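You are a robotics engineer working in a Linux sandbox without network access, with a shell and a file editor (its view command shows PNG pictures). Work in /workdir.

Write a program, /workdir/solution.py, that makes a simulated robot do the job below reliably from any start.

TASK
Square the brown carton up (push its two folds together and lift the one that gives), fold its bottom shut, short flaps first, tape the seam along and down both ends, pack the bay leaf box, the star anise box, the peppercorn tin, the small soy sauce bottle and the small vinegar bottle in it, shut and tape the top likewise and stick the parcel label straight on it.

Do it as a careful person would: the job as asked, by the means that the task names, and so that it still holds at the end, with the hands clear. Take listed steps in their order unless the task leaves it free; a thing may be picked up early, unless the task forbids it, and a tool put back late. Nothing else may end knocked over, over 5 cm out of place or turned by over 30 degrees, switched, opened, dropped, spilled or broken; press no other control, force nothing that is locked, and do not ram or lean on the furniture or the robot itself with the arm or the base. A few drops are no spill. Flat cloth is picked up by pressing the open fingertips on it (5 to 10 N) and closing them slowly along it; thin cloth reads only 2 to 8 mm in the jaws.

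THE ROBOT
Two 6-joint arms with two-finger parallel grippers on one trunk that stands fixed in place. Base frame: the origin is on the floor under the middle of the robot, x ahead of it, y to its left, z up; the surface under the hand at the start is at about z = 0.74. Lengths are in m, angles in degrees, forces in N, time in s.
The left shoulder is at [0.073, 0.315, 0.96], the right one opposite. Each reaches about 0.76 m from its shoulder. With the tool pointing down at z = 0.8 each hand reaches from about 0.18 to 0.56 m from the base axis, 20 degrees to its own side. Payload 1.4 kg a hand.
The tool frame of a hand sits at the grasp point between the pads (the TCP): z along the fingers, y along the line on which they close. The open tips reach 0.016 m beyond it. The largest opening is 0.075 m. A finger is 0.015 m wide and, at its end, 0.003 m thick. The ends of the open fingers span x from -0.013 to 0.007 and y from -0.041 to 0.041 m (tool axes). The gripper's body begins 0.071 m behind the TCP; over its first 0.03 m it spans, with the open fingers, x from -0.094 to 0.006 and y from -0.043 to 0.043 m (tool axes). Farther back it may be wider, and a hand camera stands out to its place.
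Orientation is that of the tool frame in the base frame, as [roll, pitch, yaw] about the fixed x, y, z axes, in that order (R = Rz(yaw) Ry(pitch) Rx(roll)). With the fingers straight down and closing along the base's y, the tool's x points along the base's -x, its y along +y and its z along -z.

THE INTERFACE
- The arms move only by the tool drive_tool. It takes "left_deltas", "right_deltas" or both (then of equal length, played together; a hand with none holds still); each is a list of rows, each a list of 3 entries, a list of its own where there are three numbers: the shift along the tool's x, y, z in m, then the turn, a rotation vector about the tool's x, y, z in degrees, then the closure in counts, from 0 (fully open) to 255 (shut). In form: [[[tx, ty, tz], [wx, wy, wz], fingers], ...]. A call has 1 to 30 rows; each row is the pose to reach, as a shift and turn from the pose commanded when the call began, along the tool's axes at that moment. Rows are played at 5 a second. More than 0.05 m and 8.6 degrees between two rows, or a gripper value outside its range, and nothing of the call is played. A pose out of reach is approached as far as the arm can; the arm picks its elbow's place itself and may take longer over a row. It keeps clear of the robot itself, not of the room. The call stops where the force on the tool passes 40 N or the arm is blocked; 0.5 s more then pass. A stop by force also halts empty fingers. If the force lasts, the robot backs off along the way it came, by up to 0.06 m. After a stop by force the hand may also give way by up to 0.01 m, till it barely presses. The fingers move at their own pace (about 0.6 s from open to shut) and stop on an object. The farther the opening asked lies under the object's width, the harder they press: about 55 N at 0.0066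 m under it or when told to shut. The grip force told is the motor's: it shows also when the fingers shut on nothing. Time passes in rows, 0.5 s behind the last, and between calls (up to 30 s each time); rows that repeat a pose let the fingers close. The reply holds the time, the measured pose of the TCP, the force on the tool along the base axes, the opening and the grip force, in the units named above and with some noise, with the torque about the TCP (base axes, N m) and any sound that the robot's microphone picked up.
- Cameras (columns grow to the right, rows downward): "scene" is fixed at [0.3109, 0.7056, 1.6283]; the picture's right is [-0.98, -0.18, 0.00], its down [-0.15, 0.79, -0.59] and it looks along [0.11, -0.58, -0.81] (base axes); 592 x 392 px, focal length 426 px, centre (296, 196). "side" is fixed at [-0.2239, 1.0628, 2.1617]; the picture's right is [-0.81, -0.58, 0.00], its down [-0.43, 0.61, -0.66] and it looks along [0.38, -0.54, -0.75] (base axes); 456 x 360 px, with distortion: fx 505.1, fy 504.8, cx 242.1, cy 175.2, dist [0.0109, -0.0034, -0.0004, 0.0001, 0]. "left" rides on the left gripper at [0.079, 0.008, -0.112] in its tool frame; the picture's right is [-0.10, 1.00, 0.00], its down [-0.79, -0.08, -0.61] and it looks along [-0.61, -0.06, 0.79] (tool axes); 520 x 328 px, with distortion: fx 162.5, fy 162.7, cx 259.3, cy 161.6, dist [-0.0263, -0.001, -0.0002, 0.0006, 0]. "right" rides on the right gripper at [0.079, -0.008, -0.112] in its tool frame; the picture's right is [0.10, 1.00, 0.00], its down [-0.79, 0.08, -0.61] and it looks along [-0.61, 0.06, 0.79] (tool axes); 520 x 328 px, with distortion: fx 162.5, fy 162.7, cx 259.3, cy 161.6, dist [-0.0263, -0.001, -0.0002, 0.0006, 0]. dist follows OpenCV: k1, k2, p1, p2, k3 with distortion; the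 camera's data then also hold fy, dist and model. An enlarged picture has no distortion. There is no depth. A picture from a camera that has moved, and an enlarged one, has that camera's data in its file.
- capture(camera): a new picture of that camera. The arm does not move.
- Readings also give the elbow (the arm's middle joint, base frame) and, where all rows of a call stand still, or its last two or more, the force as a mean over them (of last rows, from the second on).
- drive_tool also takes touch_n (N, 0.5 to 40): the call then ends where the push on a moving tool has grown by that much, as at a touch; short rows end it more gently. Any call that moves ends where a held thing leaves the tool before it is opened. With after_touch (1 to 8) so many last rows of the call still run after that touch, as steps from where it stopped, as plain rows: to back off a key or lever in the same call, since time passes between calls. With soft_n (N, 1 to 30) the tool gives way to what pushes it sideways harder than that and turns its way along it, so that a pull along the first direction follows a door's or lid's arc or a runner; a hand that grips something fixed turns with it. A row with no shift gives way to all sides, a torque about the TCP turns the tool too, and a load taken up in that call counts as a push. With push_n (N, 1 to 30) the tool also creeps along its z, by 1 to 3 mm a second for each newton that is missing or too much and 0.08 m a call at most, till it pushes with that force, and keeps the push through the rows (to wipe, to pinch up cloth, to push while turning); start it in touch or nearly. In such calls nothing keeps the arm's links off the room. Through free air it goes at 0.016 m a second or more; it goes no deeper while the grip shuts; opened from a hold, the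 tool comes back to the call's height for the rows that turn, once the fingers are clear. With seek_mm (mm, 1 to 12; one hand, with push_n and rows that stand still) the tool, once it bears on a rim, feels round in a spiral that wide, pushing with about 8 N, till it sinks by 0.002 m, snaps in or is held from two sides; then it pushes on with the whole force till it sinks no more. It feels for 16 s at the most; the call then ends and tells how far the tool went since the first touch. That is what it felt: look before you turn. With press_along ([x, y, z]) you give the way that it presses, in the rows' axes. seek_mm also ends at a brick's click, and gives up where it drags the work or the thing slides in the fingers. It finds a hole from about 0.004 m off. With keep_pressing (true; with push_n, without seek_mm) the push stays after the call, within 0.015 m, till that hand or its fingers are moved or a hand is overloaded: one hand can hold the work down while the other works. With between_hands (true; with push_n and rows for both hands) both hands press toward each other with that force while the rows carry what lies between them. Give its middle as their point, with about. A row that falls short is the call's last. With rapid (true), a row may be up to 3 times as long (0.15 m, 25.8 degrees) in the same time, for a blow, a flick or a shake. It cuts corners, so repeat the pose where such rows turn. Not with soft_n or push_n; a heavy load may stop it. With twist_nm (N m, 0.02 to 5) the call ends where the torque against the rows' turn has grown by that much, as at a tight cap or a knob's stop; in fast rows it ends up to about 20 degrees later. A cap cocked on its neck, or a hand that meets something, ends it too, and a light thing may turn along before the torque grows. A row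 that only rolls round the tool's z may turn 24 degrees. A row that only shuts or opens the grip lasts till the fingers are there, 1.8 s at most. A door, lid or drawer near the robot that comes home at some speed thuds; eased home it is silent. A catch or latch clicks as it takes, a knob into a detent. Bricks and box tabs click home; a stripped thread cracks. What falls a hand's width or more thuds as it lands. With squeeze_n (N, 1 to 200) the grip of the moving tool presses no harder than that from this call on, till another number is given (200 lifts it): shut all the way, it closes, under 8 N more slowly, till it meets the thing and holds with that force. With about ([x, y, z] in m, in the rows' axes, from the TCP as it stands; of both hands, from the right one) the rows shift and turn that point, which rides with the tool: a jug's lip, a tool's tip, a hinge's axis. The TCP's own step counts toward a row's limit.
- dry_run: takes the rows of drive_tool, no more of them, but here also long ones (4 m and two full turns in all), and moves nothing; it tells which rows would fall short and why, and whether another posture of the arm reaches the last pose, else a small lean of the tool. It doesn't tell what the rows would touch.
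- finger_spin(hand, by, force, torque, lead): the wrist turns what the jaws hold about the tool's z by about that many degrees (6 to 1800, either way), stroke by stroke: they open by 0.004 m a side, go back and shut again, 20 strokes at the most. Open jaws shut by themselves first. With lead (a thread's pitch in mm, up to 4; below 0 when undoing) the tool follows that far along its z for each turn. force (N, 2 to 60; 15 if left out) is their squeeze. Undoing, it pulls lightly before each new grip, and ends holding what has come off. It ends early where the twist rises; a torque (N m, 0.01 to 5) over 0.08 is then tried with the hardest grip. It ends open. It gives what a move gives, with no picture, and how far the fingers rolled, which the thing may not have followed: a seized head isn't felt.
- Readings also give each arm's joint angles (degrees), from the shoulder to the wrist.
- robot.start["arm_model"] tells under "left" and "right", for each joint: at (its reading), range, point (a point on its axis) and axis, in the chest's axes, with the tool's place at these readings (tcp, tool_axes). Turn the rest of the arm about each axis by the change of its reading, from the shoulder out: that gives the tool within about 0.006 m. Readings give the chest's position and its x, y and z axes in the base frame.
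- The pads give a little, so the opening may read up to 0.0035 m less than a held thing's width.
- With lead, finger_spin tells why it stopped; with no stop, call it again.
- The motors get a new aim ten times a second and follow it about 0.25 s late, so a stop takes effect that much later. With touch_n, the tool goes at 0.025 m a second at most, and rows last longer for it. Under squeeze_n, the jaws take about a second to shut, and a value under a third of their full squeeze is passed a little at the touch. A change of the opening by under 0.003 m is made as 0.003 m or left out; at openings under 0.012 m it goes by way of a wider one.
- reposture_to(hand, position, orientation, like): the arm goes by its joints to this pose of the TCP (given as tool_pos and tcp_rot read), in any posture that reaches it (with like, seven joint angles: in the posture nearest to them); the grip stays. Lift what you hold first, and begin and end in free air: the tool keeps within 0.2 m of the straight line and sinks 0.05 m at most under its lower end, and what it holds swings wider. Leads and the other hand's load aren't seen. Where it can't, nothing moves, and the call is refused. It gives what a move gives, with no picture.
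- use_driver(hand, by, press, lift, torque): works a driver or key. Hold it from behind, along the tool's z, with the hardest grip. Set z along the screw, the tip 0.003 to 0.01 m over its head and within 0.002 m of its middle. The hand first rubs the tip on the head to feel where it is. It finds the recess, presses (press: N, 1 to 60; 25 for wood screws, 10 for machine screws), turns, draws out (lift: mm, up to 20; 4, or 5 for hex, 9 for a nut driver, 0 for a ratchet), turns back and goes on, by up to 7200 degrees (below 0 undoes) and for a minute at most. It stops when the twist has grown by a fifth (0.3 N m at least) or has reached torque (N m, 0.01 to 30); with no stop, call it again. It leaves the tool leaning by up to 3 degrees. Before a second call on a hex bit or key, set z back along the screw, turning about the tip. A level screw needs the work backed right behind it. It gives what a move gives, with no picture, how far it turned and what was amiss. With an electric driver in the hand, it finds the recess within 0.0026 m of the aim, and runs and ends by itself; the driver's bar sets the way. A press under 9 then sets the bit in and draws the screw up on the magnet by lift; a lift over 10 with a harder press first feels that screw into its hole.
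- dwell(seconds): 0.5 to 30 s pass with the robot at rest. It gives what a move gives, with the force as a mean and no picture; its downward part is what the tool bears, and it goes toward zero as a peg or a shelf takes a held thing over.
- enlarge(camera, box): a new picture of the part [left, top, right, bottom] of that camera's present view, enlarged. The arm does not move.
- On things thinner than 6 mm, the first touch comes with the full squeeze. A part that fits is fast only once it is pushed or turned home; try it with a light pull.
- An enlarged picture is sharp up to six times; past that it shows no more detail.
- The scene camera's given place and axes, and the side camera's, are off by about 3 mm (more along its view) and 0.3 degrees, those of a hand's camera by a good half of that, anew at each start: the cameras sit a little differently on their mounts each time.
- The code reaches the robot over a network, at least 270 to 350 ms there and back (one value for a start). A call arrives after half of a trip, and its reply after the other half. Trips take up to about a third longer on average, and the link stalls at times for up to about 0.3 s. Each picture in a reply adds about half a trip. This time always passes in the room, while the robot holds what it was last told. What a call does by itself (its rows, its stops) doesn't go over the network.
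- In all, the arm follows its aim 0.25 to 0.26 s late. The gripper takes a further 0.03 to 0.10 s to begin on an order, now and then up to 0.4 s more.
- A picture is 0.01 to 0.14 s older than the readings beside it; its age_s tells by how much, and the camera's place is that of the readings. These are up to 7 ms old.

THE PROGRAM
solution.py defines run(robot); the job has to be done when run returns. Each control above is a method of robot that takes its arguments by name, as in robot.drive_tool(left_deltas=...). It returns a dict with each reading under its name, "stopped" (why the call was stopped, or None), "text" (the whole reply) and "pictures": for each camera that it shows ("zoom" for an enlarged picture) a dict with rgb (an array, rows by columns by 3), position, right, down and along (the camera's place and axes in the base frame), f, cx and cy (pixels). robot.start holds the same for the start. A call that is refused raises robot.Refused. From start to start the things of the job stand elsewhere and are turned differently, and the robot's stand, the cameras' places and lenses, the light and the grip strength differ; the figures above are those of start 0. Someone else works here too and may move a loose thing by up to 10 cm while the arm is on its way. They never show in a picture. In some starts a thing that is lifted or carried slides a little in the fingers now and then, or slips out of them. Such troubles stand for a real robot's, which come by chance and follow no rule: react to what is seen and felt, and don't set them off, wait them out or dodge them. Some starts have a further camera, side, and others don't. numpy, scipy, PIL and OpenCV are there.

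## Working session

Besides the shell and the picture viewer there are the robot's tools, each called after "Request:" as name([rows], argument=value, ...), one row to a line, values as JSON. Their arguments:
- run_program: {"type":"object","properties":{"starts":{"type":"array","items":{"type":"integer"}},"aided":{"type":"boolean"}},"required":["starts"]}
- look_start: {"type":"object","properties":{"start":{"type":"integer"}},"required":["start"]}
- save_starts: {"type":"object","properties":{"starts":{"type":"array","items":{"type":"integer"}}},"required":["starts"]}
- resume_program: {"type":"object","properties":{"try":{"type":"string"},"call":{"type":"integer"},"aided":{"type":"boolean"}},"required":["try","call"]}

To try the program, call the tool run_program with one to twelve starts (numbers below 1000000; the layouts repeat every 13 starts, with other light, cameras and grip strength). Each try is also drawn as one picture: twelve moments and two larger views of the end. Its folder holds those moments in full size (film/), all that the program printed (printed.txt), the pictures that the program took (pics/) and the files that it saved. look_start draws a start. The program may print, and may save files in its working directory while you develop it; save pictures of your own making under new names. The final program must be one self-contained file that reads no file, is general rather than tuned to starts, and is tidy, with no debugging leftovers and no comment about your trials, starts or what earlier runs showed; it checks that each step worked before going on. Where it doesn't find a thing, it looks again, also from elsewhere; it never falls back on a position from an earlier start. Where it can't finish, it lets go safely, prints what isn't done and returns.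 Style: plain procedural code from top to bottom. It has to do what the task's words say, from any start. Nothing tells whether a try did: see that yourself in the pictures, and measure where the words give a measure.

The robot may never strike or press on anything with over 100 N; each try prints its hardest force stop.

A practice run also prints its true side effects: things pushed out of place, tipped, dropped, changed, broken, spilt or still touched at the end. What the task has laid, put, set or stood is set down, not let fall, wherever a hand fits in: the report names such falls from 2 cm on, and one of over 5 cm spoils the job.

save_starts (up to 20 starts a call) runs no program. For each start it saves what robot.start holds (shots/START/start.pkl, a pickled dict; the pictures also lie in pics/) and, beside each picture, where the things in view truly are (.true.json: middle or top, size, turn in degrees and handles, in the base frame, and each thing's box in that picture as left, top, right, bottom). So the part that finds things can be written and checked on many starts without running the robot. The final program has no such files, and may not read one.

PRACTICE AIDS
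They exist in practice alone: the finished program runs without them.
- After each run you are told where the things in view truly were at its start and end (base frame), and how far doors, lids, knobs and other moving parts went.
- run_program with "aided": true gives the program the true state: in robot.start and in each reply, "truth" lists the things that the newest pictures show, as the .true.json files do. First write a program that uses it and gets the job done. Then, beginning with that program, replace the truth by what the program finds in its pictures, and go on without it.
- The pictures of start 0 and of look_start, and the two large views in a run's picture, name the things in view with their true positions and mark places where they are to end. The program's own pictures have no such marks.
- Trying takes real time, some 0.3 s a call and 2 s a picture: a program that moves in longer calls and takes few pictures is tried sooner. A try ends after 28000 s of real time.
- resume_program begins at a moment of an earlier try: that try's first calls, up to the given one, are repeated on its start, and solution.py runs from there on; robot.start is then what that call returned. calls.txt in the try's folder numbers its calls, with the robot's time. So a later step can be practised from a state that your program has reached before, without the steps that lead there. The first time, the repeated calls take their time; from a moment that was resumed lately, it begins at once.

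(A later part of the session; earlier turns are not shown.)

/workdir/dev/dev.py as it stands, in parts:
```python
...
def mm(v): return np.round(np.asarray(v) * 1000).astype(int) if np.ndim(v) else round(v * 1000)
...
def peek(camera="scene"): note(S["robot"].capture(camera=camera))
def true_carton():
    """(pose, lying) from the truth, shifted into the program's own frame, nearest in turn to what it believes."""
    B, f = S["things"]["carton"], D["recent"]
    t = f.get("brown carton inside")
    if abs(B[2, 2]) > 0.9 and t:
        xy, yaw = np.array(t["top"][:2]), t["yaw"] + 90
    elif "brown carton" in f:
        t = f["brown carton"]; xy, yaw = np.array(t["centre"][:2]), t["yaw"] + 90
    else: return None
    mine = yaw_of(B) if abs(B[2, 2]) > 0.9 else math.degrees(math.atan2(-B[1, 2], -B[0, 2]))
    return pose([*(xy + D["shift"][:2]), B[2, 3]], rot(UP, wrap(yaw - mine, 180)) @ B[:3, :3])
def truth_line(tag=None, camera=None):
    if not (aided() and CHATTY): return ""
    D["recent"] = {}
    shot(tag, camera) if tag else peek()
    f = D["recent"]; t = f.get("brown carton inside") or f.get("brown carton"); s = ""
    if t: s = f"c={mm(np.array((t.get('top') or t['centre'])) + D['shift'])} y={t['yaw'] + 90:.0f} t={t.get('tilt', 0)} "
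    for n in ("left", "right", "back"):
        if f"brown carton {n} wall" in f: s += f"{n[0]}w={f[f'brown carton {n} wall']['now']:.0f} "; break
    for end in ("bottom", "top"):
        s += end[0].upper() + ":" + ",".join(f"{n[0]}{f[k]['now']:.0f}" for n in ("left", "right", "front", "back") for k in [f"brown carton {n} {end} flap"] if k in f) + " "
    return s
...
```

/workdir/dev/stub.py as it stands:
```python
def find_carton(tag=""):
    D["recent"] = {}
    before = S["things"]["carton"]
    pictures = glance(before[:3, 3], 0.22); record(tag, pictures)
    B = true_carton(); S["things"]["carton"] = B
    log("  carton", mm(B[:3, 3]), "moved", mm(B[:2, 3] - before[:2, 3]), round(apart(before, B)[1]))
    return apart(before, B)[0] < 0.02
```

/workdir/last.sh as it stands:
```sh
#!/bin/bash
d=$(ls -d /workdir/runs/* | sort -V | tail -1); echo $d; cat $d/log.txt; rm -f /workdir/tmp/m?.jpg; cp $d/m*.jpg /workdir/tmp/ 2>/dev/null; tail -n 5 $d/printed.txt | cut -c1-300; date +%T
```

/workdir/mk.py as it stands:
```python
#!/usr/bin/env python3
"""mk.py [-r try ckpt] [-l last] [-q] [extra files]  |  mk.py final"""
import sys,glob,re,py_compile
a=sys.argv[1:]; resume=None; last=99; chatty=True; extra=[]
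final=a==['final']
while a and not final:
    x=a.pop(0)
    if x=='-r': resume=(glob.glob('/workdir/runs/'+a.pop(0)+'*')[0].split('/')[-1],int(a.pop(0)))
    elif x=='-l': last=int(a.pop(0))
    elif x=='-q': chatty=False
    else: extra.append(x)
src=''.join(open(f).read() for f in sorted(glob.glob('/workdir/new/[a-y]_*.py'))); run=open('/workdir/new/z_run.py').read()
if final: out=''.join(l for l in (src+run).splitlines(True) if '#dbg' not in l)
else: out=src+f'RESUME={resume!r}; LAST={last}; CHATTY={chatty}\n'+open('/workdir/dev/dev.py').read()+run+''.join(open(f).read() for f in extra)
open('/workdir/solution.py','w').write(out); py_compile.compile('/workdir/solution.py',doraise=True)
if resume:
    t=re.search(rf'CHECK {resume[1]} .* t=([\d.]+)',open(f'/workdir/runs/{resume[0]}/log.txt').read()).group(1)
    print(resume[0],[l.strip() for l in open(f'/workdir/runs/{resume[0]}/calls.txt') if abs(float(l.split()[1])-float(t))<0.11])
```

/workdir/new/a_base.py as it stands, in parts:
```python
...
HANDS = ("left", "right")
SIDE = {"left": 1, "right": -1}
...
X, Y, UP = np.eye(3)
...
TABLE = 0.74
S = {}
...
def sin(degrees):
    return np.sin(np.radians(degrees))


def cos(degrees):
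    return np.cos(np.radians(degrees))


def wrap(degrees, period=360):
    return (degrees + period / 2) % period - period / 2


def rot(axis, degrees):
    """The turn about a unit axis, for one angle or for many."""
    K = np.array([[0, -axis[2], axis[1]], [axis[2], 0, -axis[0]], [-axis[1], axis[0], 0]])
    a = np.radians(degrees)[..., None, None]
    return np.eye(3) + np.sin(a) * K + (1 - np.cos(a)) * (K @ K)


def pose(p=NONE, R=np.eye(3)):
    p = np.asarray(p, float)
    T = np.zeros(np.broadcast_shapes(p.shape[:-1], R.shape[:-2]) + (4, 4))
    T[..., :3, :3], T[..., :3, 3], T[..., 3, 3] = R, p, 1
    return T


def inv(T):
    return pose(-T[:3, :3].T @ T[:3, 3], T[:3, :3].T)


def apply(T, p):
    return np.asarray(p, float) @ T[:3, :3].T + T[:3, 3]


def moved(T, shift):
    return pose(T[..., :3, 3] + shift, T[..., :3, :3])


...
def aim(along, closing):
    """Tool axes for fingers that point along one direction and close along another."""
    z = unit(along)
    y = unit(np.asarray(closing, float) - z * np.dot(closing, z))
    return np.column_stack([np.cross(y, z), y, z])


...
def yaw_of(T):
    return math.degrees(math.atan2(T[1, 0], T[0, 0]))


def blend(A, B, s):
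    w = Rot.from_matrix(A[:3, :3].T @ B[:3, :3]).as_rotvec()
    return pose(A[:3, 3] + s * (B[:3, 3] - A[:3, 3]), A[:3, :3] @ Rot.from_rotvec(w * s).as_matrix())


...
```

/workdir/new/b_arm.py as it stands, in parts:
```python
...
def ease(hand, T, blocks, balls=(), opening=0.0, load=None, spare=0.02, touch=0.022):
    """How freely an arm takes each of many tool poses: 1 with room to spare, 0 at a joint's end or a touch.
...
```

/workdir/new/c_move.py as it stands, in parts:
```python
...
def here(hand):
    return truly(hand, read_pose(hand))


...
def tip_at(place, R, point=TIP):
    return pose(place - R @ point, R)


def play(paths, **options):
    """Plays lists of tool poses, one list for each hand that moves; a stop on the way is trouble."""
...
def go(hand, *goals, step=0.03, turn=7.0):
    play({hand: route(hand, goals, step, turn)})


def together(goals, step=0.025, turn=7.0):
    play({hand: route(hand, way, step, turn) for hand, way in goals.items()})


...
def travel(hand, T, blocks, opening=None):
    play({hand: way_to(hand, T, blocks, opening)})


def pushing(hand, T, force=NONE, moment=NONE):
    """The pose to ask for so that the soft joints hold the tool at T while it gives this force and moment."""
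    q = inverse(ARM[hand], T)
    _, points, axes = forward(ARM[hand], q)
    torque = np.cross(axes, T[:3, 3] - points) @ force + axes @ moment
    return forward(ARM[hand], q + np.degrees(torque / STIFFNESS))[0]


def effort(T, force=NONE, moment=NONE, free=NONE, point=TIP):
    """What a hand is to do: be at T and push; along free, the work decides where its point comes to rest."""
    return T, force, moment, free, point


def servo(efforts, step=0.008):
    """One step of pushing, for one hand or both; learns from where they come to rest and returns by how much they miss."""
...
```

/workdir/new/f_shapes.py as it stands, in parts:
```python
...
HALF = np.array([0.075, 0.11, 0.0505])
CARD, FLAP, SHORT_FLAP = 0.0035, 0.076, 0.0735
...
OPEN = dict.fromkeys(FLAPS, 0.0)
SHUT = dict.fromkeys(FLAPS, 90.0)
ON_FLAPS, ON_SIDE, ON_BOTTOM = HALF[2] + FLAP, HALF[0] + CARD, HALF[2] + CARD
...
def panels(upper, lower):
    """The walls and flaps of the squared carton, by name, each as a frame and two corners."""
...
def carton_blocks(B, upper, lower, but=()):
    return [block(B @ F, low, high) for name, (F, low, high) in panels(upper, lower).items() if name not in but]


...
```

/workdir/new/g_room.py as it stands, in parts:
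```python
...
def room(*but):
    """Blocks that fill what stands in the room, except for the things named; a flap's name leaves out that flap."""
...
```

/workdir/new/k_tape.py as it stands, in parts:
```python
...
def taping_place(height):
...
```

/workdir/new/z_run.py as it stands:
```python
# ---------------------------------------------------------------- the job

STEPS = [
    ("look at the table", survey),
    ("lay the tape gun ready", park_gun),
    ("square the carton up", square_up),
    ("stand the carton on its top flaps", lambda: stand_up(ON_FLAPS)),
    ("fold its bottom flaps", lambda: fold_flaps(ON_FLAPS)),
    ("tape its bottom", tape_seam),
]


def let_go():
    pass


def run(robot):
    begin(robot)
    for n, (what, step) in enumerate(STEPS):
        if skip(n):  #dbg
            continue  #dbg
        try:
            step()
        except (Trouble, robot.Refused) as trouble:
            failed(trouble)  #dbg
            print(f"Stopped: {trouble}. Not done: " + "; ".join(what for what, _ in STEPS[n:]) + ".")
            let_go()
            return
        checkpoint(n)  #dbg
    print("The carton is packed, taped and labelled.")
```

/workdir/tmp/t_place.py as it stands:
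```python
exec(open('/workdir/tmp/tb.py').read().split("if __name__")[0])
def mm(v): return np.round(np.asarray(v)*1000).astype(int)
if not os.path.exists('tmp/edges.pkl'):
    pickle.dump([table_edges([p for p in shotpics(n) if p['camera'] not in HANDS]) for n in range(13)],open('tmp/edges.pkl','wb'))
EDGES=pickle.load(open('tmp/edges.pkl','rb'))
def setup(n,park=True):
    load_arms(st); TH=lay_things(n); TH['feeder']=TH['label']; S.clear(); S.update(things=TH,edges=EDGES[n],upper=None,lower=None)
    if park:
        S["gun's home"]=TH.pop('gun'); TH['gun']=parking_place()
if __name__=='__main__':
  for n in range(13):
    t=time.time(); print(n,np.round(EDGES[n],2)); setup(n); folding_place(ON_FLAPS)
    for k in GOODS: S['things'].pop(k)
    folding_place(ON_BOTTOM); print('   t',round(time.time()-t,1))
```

```bash
cd /workdir; ./last.sh | cut -c1-150
```

```text
/workdir/runs/077_start0
seen gun [0.319 -0.6 0.769] 33 0.71 miss [-10 7] 3
gun grip [-1 -4 5] [-1.1 0.2 -0. ] 0.0219
carton [464 -85 866] moved [4 5] 1
roof [-5 3 0] c=[465 -85 911] y=56 t=0 lw=90 B:l92,r90,f90,b89 T:l0
roll [-146 -4] 86 0 at [-4 -146 -3] trim [3 0 0] true [-3 -144 -2] box [0 0]
roll [-134 -4] 86 0 at [-1 -131 -15] trim [4 -1 7] true [-2 -130 -15] box [0 0]
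roll [-126 -4] 86 2 at [1 -126 -3] trim [3 0 6] true [-1 -128 -2] box [0 0]
roll [-126 -4] 86 5 at [1 -122 -3] trim [2 0 6] true [-1 -128 -2] box [0 0]
roll [-126 -4] 86 5 at [1 -122 -3] trim [2 0 6] true [-1 -128 -3] box [0 0]
roll [-122 6] 86 5.0 at [-2 -121 1] trim [3 0 9] true [-3 -127 2] box [0 0] heard: rip
roll [-122 16] 86 5.0 at [-2 -121 11] trim [4 0 13] true [-5 -127 12] box [0 0]
roll [-122 26] 86 4.9 at [-1 -121 26] trim [5 0 13] true [-1 -127 27] box [0 0] heard: rip
roll [-122 36] 86 4.2 at [-1 -122 35] trim [6 0 14] true [-2 -128 36] box [0 0] heard: rip
roll [-122 46] 86 3.5 at [1 -122 50] trim [5 0 11] true [0 -127 51] box [0 0]
roll [-122 56] 86 3.0 at [2 -114 60] trim [3 0 8] true [2 -117 62] box [-1 -1] heard: rip
roll [-122 66] 86 3.0 at [-2 -81 63] trim [5 0 9] true [0 -80 65] box [-1 -1]
roll [-81 66] 83 5 at [-1 -72 62] trim [6 -6 0] true [-1 -72 64] box [-1 -1] heard: rip
roll [-65 66] 80 5 at [2 -69 62] trim [4 -3 0] true [3 -70 65] box [-1 -1]
roll [-49 66] 78 5 at [3 -54 62] trim [2 1 0] true [5 -53 65] box [-1 -1] heard: rip
roll [-32 66] 75 5 at [0 -34 62] trim [2 2 0] true [2 -35 65] box [-1 -1] heard: rip
roll [-16 66] 75 5 at [-1 -17 62] trim [3 3 0] true [-1 -18 65] box [-1 -1] heard: rip
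roll [0 66] 75 5 at [-1 -3 62] trim [4 5 0] true [0 -6 65] box [-1 -1]
roll [18 66] 66 5 at [0 20 62] trim [4 3 0] true [1 19 65] box [-1 -1] heard: rip
roll [35 66] 58 5 at [0 36 62] trim [4 2 0] true [1 37 64] box [-1 -1]
roll [53 66] 49 5 at [-1 53 62] trim [4 2 0] true [0 52 65] box [-1 -1] heard: rip
roll [70 66] 40 5 at [-1 71 62] trim [5 1 0] true [-1 72 64] box [-1 -1] heard: rip
roll [85 62] 40 3.5 at [1 82 62] trim [4 3 0] true [2 82 65] box [-1 -1]
roll [93 62] 40 3.5 at [1 92 62] trim [4 4 0] true [0 93 65] box [-1 -1]
roll [101 62] 40 3.5 at [-1 100 62] trim [5 5 0] true [0 102 64] box [-1 -1] heard: rip
roll [109 62] 40 3.5 at [0 112 60] trim [5 2 0] true [2 126 48] box [-1 -1]
roll [117 62] 40 3.5 at [-5 126 37] trim [8 -4 0] true [-4 128 37] box [-1 -1]
roll [126 37] 40 4.5 at [1 118 37] trim [8 0 0] true [6 126 36] box [-1 -1] heard: rip
roll [118 28] 40 4.5 at [4 118 32] trim [5 0 -3] true [9 124 32] box [-1 -1] heard: rip
roll [118 19] 40 4.5 at [4 118 19] trim [3 0 -3] true [8 123 20] box [-1 -1]
roll [118 10] 40 4.5 at [3 118 11] trim [0 0 -4] true [6 125 11] box [-1 -1] heard: rip
roll [118 1] 40 4.5 at [2 118 2] trim [-1 0 -5] true [6 125 3] box [-1 -1]
roll [118 -8] 40 4.5 at [1 119 -10] trim [-2 0 -4] true [5 125 -9] box [-1 -1]
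roll [119 -8] 48 4.5 at [-5 118 -16] trim [2 0 1] true [-1 126 -17] box [-1 -1]
roll [119 -8] 56 4.5 at [2 113 -6] trim [1 0 -1] true [7 126 -6] box [1 -7] heard: snap
roll [119 -8] 64 4.5 at [13 116 3] trim [-8 0 -9] true [18 129 3] box [1 -7]
roll [139 -8] 50 0 at [-8 140 -19] trim [-3 -1 -2] true [-3 150 -20] box [1 -7]
CHECK 5 tape its bottom t=797.4 cpu=5
The carton is packed, taped and labelled.
20:29:25
```

View /workdir/tmp/m0.jpg

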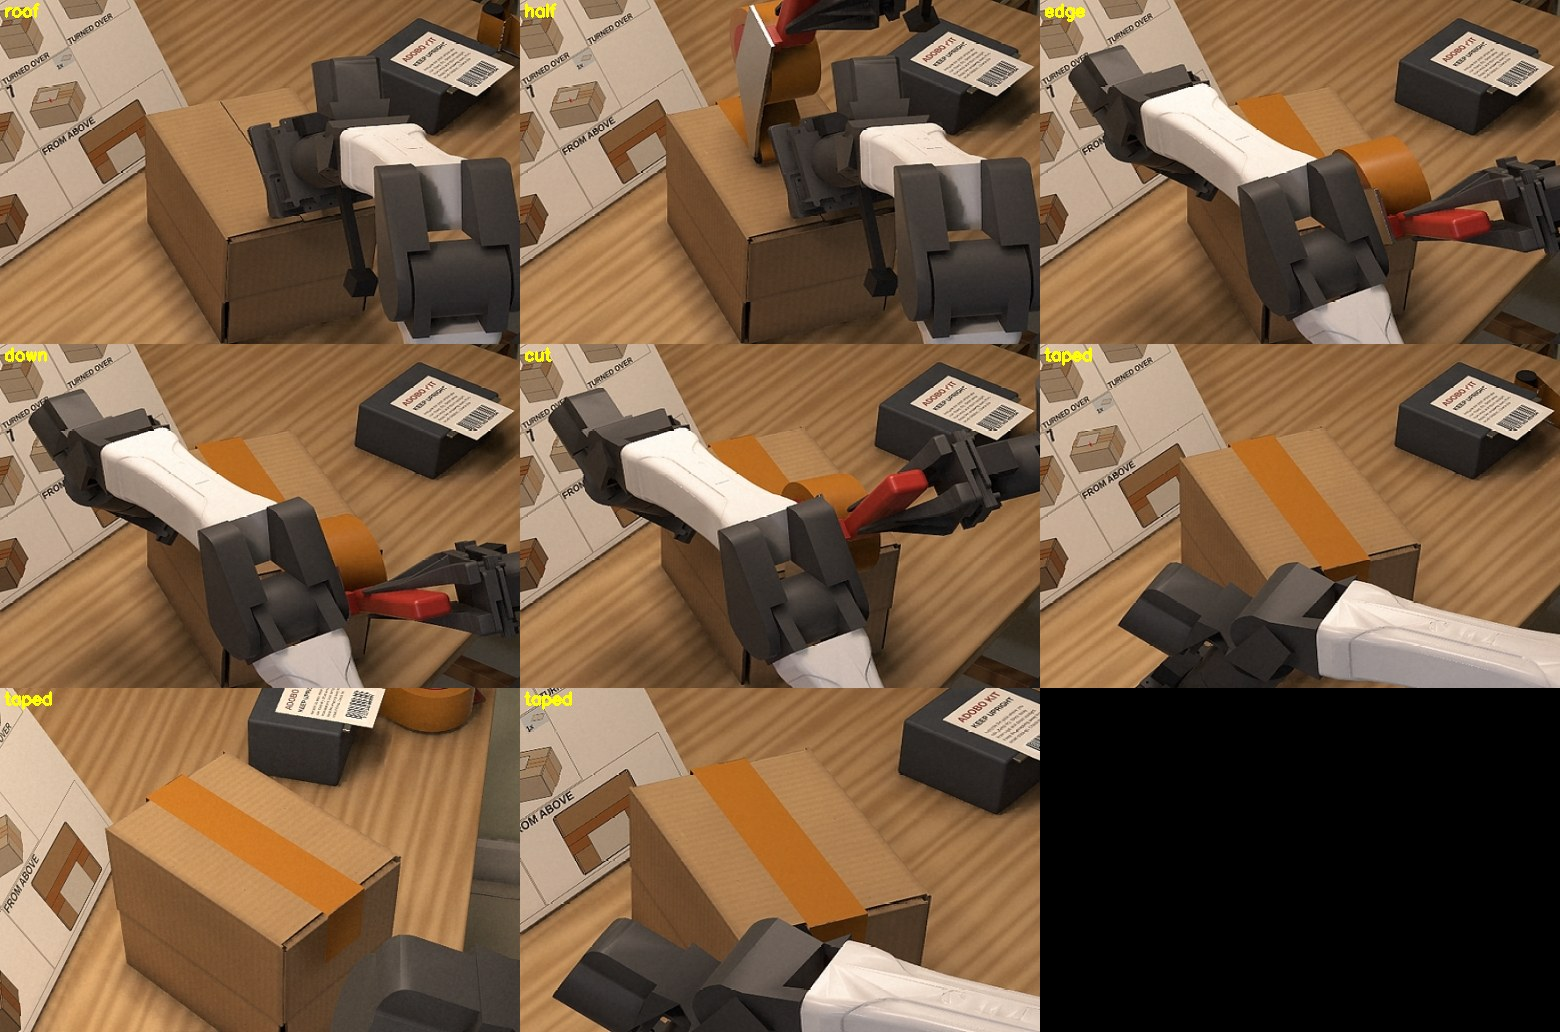

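```bash
cd /workdir
cat > new/l_turn.py <<'EOF'
# ---------------------------------------------------------------- turning the carton over

CLASP_GAP = 0.06
CLASPS = [(slant, way, flip) for slant in (15, 25, 35, 45) for way in range(0, 360, 15) for flip in (1, -1)]


def clasps(out):
    """Tool poses, in the carton's frame, with both open fingertips on the middle of the wall that faces a way."""
    poses = []
    for slant, way, flip in CLASPS:
        lean = rot(out, way) @ UP
        poses.append(tip_at(out * (HALF + CARD + 0.009 * sin(slant)), aim(sin(slant) * lean - cos(slant) * out, flip * np.cross(out, lean))))
    return np.array(poses)


def plan_clasp(path, out):
    """For each hand the best pose on a wall, the left hand's facing a way, to take the carton along a path; also the least room."""
    blocks, own, grips, least = room("carton"), carton_blocks(pose(), S["upper"], S["lower"]), {}, 1
    for hand in HANDS:
        options = clasps(SIDE[hand] * out)
        stops = [(B, options) for B in path[::max(1, len(path) // 5)] + path[-1:]] + [(B, moved(options, SIDE[hand] * 0.03 * out)) for B in (path[0], path[-1])]
        score = np.min([ease(hand, B @ T, blocks + [(back @ inv(B), half) for back, half in own], (), CLASP_GAP) for B, T in stops], 0)
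        k = (np.minimum(score, 0.6) + 0.3 * score - np.array(CLASPS)[:, 0] / 150).argmax()
        grips[hand], least = options[k], min(least, score[k])
        if S.get("verbose"): log("   ", hand, CLASPS[k], score[k].round(2))  #dbg
    return grips, least


def lowest(R):
    """How far the carton reaches below its middle when it is turned so."""
    corners = [apply(F, corner) for F, low, high in panels(S["upper"], S["lower"]).values() for corner in itertools.product(*zip(low, high))]
    return -(np.array(corners) @ R[2]).min()


def tumble(B, xy, yaw, tip, lift=0.015):
    """Poses of the carton from B to a place, where its x axis points along yaw and it has been tipped about that axis."""
    path = []
    for s in np.linspace(0, 1, 31):
        share = np.clip(1.2 * s - 0.1, 0, 1)
        R = rot(UP, share * wrap(yaw - yaw_of(B))) @ B[:3, :3] @ rot(X, share * tip)
        path.append(pose([*(B[:2, 3] + share * (xy - B[:2, 3])), TABLE + lowest(R) + lift * min(1, 10 * s, 10 - 10 * s)], R))
    return path


EOF
cat > tmp/q.py <<'EOF'
exec(open('/workdir/tmp/t_place.py').read().split("if __name__=='__main__':\n  for")[0])
out=[]
def log(*a): out.append(' '.join(map(str,a)))
for n in (0,3,7,8,9):
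    t=time.time(); setup(n); S['slant']=80; S['upper']=dict(SHUT); S['lower']=dict(OPEN); S['verbose']=1
    B=taping_place(ON_FLAPS); print(n,B[:2,3],yaw_of(B),S['things']['board'][:2,3],S['things']['feeder'][:2,3],EDGES[n][0])
    for xy,yaw in (((0.42,0),90),((0.46,0),90),((0.42,-0.05),80),((0.46,-0.08),70),((0.42,0.05),90)):
        out.clear(); P=tumble(B,np.array(xy),yaw,90); plan_clasp(P,X); Q=tumble(P[-1],np.array(xy),yaw,90); plan_clasp(Q,X); print('  ',xy,yaw,*out)
    print(time.time()-t)
EOF
python3 tmp/q.py 2>&1 | grep -v parking
```

```text
0 [ 0.49  -0.147] 45.0 [ 0.676 -0.049] [ 0.461 -0.459] 0.272
   (0.42, 0) 90     left (45, 90, 1) 0.72     right (35, 240, -1) 0.21     left (25, 30, -1) 0.67     right (25, 330, -1) 0.67
   (0.46, 0) 90     left (45, 90, 1) 0.72     right (35, 240, -1) 0.18     left (25, 30, -1) 0.67     right (25, 330, -1) 0.67
   (0.42, -0.05) 80     left (45, 90, 1) 0.72     right (35, 225, -1) 0.33     left (35, 15, 1) 0.67     right (25, 315, -1) 0.72
   (0.46, -0.08) 70     left (45, 90, 1) 0.68     right (35, 225, -1) 0.5     left (35, 0, 1) 0.62     right (25, 315, -1) 0.71
   (0.42, 0.05) 90     left (45, 90, 1) 0.72     right (15, 210, -1) 0.39     left (25, 30, -1) 0.67     right (25, 315, -1) 0.72
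8.092904806137085
3 [ 0.453 -0.097] 55.0 [0.613 0.09 ] [ 0.444 -0.31 ] 0.228
   (0.42, 0) 90     left (35, 120, 1) 0.75     right (35, 240, -1) -0.03     left (25, 30, -1) 0.67     right (45, 330, 1) -0.37
   (0.46, 0) 90     left (35, 105, 1) 0.7     right (35, 240, -1) -0.03     left (25, 30, -1) 0.67     right (45, 330, 1) -0.37
   (0.42, -0.05) 80     left (35, 105, 1) 0.7     right (35, 225, -1) 0.31     left (35, 15, 1) 0.67     right (35, 330, -1) -0.31
   (0.46, -0.08) 70     left (35, 90, -1) 0.63     right (25, 210, -1) 0.34     left (35, 0, 1) 0.46     right (35, 330, -1) -0.54
   (0.42, 0.05) 90     left (35, 105, 1) 0.7     right (15, 210, -1) 0.38     left (25, 30, -1) 0.67     right (25, 315, -1) 0.48
6.73769211769104
7 [0.465 0.003] 70.0 [0.624 0.003] [ 0.421 -0.468] 0.222
   (0.42, 0) 90     left (35, 105, -1) 0.66     right (35, 240, -1) 0.66     left (35, 30, -1) 0.08     right (25, 330, -1) 0.67
   (0.46, 0) 90     left (35, 105, -1) 0.66     right (25, 240, -1) 0.21     left (35, 30, -1) -0.18     right (25, 330, -1) 0.67
   (0.42, -0.05) 80     left (35, 105, -1) 0.66     right (15, 225, -1) 0.62     left (25, 30, -1) 0.56     right (25, 315, -1) 0.72
   (0.46, -0.08) 70     left (35, 90, 1) 0.43     right (15, 225, -1) 0.61     left (35, 0, 1) 0.57     right (25, 315, -1) 0.71
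   (0.42, 0.05) 90     left (35, 105, -1) 0.66     right (15, 225, -1) 0.61     left (45, 30, -1) -0.11     right (25, 315, -1) 0.72
9.196631669998169
8 [ 0.478 -0.135] 45.0 [0.604 0.098] [ 0.389 -0.308] 0.21600000000000003
   (0.42, 0) 90     left (45, 105, 1) 0.18     right (35, 240, -1) 0.1     left (25, 30, -1) 0.67     right (45, 330, 1) -0.24
   (0.46, 0) 90     left (45, 105, 1) 0.18     right (35, 240, -1) 0.1     left (25, 30, -1) 0.67     right (45, 330, 1) 0.14
   (0.42, -0.05) 80     left (45, 105, 1) 0.18     right (35, 225, -1) 0.33     left (35, 15, 1) 0.67     right (45, 330, -1) -0.65
   (0.46, -0.08) 70     left (45, 90, -1) -0.11     right (35, 225, -1) 0.38     left (35, 0, 1) 0.31     right (45, 330, -1) -0.66
   (0.42, 0.05) 90     left (45, 105, 1) 0.18     right (25, 225, -1) 0.09     left (25, 30, -1) 0.67     right (15, 300, -1) 0.39
4.625248432159424
9 [ 0.503 -0.11 ] 50.0 [ 0.686 -0.175] [ 0.496 -0.502] 0.318
   (0.42, 0) 90     left (35, 90, -1) 0.62     right (35, 240, -1) 0.56     left (25, 30, -1) 0.67     right (25, 330, -1) 0.67
   (0.46, 0) 90     left (35, 90, -1) 0.62     right (35, 240, -1) 0.18     left (45, 30, -1) -0.11     right (25, 330, -1) 0.67
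   (0.42, -0.05) 80     left (35, 90, -1) 0.62     right (25, 225, -1) 0.66     left (35, 15, 1) 0.67     right (25, 315, -1) 0.72
   (0.46, -0.08) 70     left (35, 90, -1) 0.62     right (25, 225, -1) 0.66     left (35, 0, 1) 0.62     right (25, 315, -1) 0.71
   (0.42, 0.05) 90     left (35, 90, -1) 0.62     right (25, 225, -1) 0.66     left (35, 30, -1) 0.66     right (25, 315, -1) 0.72
6.904797315597534
```

```bash
cd /workdir; cat >> new/l_turn.py <<'EOF'
def carry(path, out, grips, force):
    """Clasps the carton between both hands, takes it along a path and lets it go."""
    def clear_of(B):
        return {hand: B @ moved(grips[hand], SIDE[hand] * 0.03 * out) for hand in HANDS}

    def pressing(B, push):
        return {hand: pushing(hand, B @ grips[hand], -SIDE[hand] * push * B[:3, :3] @ out) for hand in HANDS}

    for hand, T in clear_of(path[0]).items():
        travel(hand, T, room(), CLASP_GAP)
    if not find_carton("clasp"):
        return False
    B = S["things"]["carton"]
    for off in (0.02, 0.008, 0.004):
        servo({hand: effort(B @ moved(grips[hand], SIDE[hand] * off * out)) for hand in HANDS})
    for push in (2, force):
        together({hand: [moved(T, S["trim"][hand])] for hand, T in pressing(B, push).items()}, 0.006)
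    log("  clasped", *[mm((inv(B) @ here(hand))[:3, 3] - grips[hand][:3, 3]) for hand in HANDS], truth_line("clasped"))  #dbg
    grips = {hand: pose((inv(B) @ here(hand))[:3, 3], grips[hand][:3, :3]) for hand in HANDS}
    steps = [pressing(blend(B @ inv(path[0]) @ T, T, i / (len(path) - 1)), force) for i, T in enumerate(path)]
    for part in (steps[:5], steps[5:15], steps[15:26], steps[26:]):
        play({hand: [step[hand] for step in part] for hand in HANDS})
        log("  carried", *[mm(here(hand)[:3, 3] - part[-1][hand][:3, 3]) for hand in HANDS], truth_line("carried"))  #dbg
    S["things"]["carton"] = B = path[-1]
    together({hand: [moved(T, -0.004 * UP)] for hand, T in pressing(B, force).items()}, 0.004)
    together({hand: [moved(B @ grips[hand], -0.004 * UP), T] for hand, T in clear_of(B).items()}, 0.008)
    log("  set down", mm(B[:3, 3]), truth_line("set down"))  #dbg
    return True


def turn_over():
    find_carton("turn")
    for _ in range(2):
        path = tumble(S["things"]["carton"], np.array([0.45, -0.06]), 75, 90)
        grips, least = plan_clasp(path, X)
        log("  plan", least)  #dbg
        carry(path, X, grips, 8)


EOF
python3 - <<'EOF'
s=open('new/z_run.py').read()
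s=s.replace('tape_seam),\n','tape_seam),\n    ("turn it over", turn_over),\n',1)
open('new/z_run.py','w').write(s)
s=open('dev/dev.py').read()
a=s.index('def true_carton'); b=s.index('def truth_line')
s=s[:a]+'''def true_carton():
    """The carton's pose from the truth, shifted into the program's own frame; its way up is what the program believes."""
    B, f = S["things"]["carton"], D["recent"]
    t = f.get("brown carton inside")
    if abs(B[2, 2]) > 0.9 and t:
        xy, yaw = np.array(t["top"][:2]), t["yaw"] + 90; mine = yaw_of(B)
    elif abs(B[2, 1]) > 0.9 and t:
        return pose([*(np.array(t["top"][:2]) + D["shift"][:2] + 0.045 * B[:2, 2]), B[2, 3]], B[:3, :3])
    elif abs(B[2, 0]) > 0.9 and "brown carton" in f:
        t = f["brown carton"]; xy, yaw = np.array(t["centre"][:2]), t["yaw"] + 90; mine = math.degrees(math.atan2(-B[1, 2], -B[0, 2]))
    else: return None
    return pose([*(xy + D["shift"][:2]), B[2, 3]], rot(UP, wrap(yaw - mine, 180)) @ B[:3, :3])
'''+s[b:]
s=s.replace('''t={t.get('tilt', 0)} "''','''t={f.get('brown carton', {}).get('tilt', '')} "''')
open('dev/dev.py','w').write(s)
s=open('dev/stub.py').read()
s=s.replace('B = true_carton(); S','B = true_carton(); B = before if B is None else B; S')
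open('dev/stub.py','w').write(s)
EOF
./mk.py -r 077 5 dev/stub.py
```

```text
077_start0 ['387 797.4 s dwell']
```

```bash
cd /workdir; sed -i 's/D\["shift"\]\[:2\] + 0.045 \* B/D["shift"][:2] - 0.045 * B/' dev/dev.py; ./mk.py -r 077 5 dev/stub.py
```

```text
077_start0 ['387 797.4 s dwell']
```

Request:
resume_program(try="077_start0", call=387, aided=true)

```text
start 0: the program ran to its end; ended at 861 s after 34 calls; force stops 0; side effects: none; picture: runs/078_start0/film.png
truly, at the start (base frame, m): brown carton middle [0.419, 0.047, 0.742], turned -91.0 degrees; bay leaf box middle [0.67, 0.404, 0.76], turned 139.0 degrees; brown carton inside top [0.375, 0.048, 0.818], turned -91.0 degrees; star anise box middle [0.585, 0.306, 0.764], turned 139.0 degrees; peppercorn tin middle [0.497, 0.33, 0.772], turned 139.0 degrees; small soy sauce bottle middle [0.633, 0.49, 0.784], turned 139.0 degrees; small vinegar bottle middle [0.564, 0.41, 0.784], turned 139.0 degrees; parcel label middle [0.461, -0.459, 0.815], turned -94.0 degrees; label feeder middle [0.487, -0.461, 0.777], turned -94.0 degrees; red tape gun middle [0.469, -0.287, 0.769], turned -4.0 degrees; brown carton right bottom flap middle [0.33, -0.136, 0.744], turned to -0.0 degrees (shut 90.0, open 0.0); brown carton back bottom flap middle [0.327, -0.101, 0.751], turned to 0.0 degrees (shut 90.0, open 0.0); brown carton back wall middle [0.416, -0.103, 0.751], turned to 178.0 degrees (shut 90.0, open 0.0); brown carton back top flap middle [0.504, -0.105, 0.751], turned to 0.0 degrees (shut 90.0, open 0.0)
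truly, at the end (base frame, m): brown carton middle [0.397, -0.135, 0.866], turned -14.0 degrees; bay leaf box middle [0.67, 0.404, 0.76], turned 139.0 degrees; brown carton inside top [0.415, -0.06, 0.911], turned -14.0 degrees; star anise box middle [0.585, 0.306, 0.764], turned 139.0 degrees; peppercorn tin middle [0.497, 0.33, 0.772], turned 139.0 degrees; small soy sauce bottle middle [0.633, 0.49, 0.784], turned 139.0 degrees; small vinegar bottle middle [0.564, 0.41, 0.784], turned 139.0 degrees; parcel label middle [0.461, -0.459, 0.815], turned -94.0 degrees; brown carton back wall middle [0.435, 0.014, 0.866], turned to 90.4 degrees (shut 90.0, open 0.0); brown carton front top flap middle [0.397, -0.134, 0.778], turned to 0.6 degrees (shut 90.0, open 0.0); brown carton front bottom flap middle [0.406, -0.097, 0.917], turned to 90.1 degrees (shut 90.0, open 0.0); brown carton back top flap middle [0.434, 0.012, 0.778], turned to 3.0 degrees (shut 90.0, open 0.0); brown carton back bottom flap middle [0.426, -0.023, 0.917], turned to 89.9 degrees (shut 90.0, open 0.0); brown carton right bottom flap middle [0.487, -0.078, 0.913], turned to 89.8 degrees (shut 90.0, open 0.0); brown carton right wall middle [0.524, -0.087, 0.866], turned to 89.6 degrees (shut 90.0, open 0.0); brown carton right top flap middle [0.524, -0.087, 0.782], turned to 0.1 degrees (shut 90.0, open 0.0)
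truly, parts that move: brown carton right bottom flap turns from 90 (shut) to 0 (open) degrees: -0 at the start, -0 to 90 on the way, 89.8 at the end; brown carton back bottom flap turns from 90 (shut) to 0 (open) degrees: 0 at the start, 0 to 89.9 on the way, 89.9 at the end; brown carton back wall turns from 90 (shut) to 0 (open) degrees: 178 at the start, 90.4 to 178 on the way, 90.4 at the end; brown carton back top flap turns from 90 (shut) to 0 (open) degrees: 0 at the start, 0 to 3 on the way, 3 at the end; brown carton left bottom flap turns from 90 (shut) to 0 (open) degrees: 91.7 at the start, 91.1 to 91.7 on the way, 91.1 at the end; brown carton left wall turns from 90 (shut) to 0 (open) degrees: 89.3 at the start, 89.3 to 89.6 on the way, 89.6 at the end; brown carton front bottom flap turns from 90 (shut) to 0 (open) degrees: 45.4 at the start, 45.4 to 90.3 on the way, 90.1 at the end; brown carton left top flap turns from 90 (shut) to 0 (open) degrees: 0.1 at the start, 0.1 to 0.1 on the way, 0.1 at the end
The carton is packed, taped and labelled.
```

```bash
cd /workdir; ./last.sh | cut -c1-150
```

```text
/workdir/runs/078_start0
carton [470 -88 866] moved [6 -3] 2
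plan 0.646994062291254
carton [470 -88 866] moved [0 0] 0
clasped [-6 2 0] [6 1 3] c=[469 -90 913] y=58 t=90 lw=90 B:l92,r90,f90,b90 T:f1,b0
carried [22 20 -6] [-10 -28 -35] c=[470 -92 929] y=60 t=90 lw=90 B:l92,r90,f90,b90 T:f1,b0
carried [19 21 -23] [-2 -15 -9] c=[415 -47 926] y=67 t=106 rw=90 B:l91,r90,f90,b90 T:f1,b1
carried [15 19 12] [-1 -26 -6] c=[411 -56 920] y=80 t=102 rw=90 B:l91,r90,f90,b90 T:r0,f1
carried [19 13 44] [-5 -32 -6] c=[410 -58 915] y=79 t=97 rw=90 B:l91,r90,f90,b90 T:r0,f1
set down [450 -60 854] c=[406 -60 911] y=76 t=90 rw=90 B:r90,f90,b90 T:r0,f1,b3
plan 0.7251243700056927
carton [363 -48 854] moved [-87 12] 0
CHECK 6 turn it over t=860.7 cpu=3
The carton is packed, taped and labelled.
20:48:20
```

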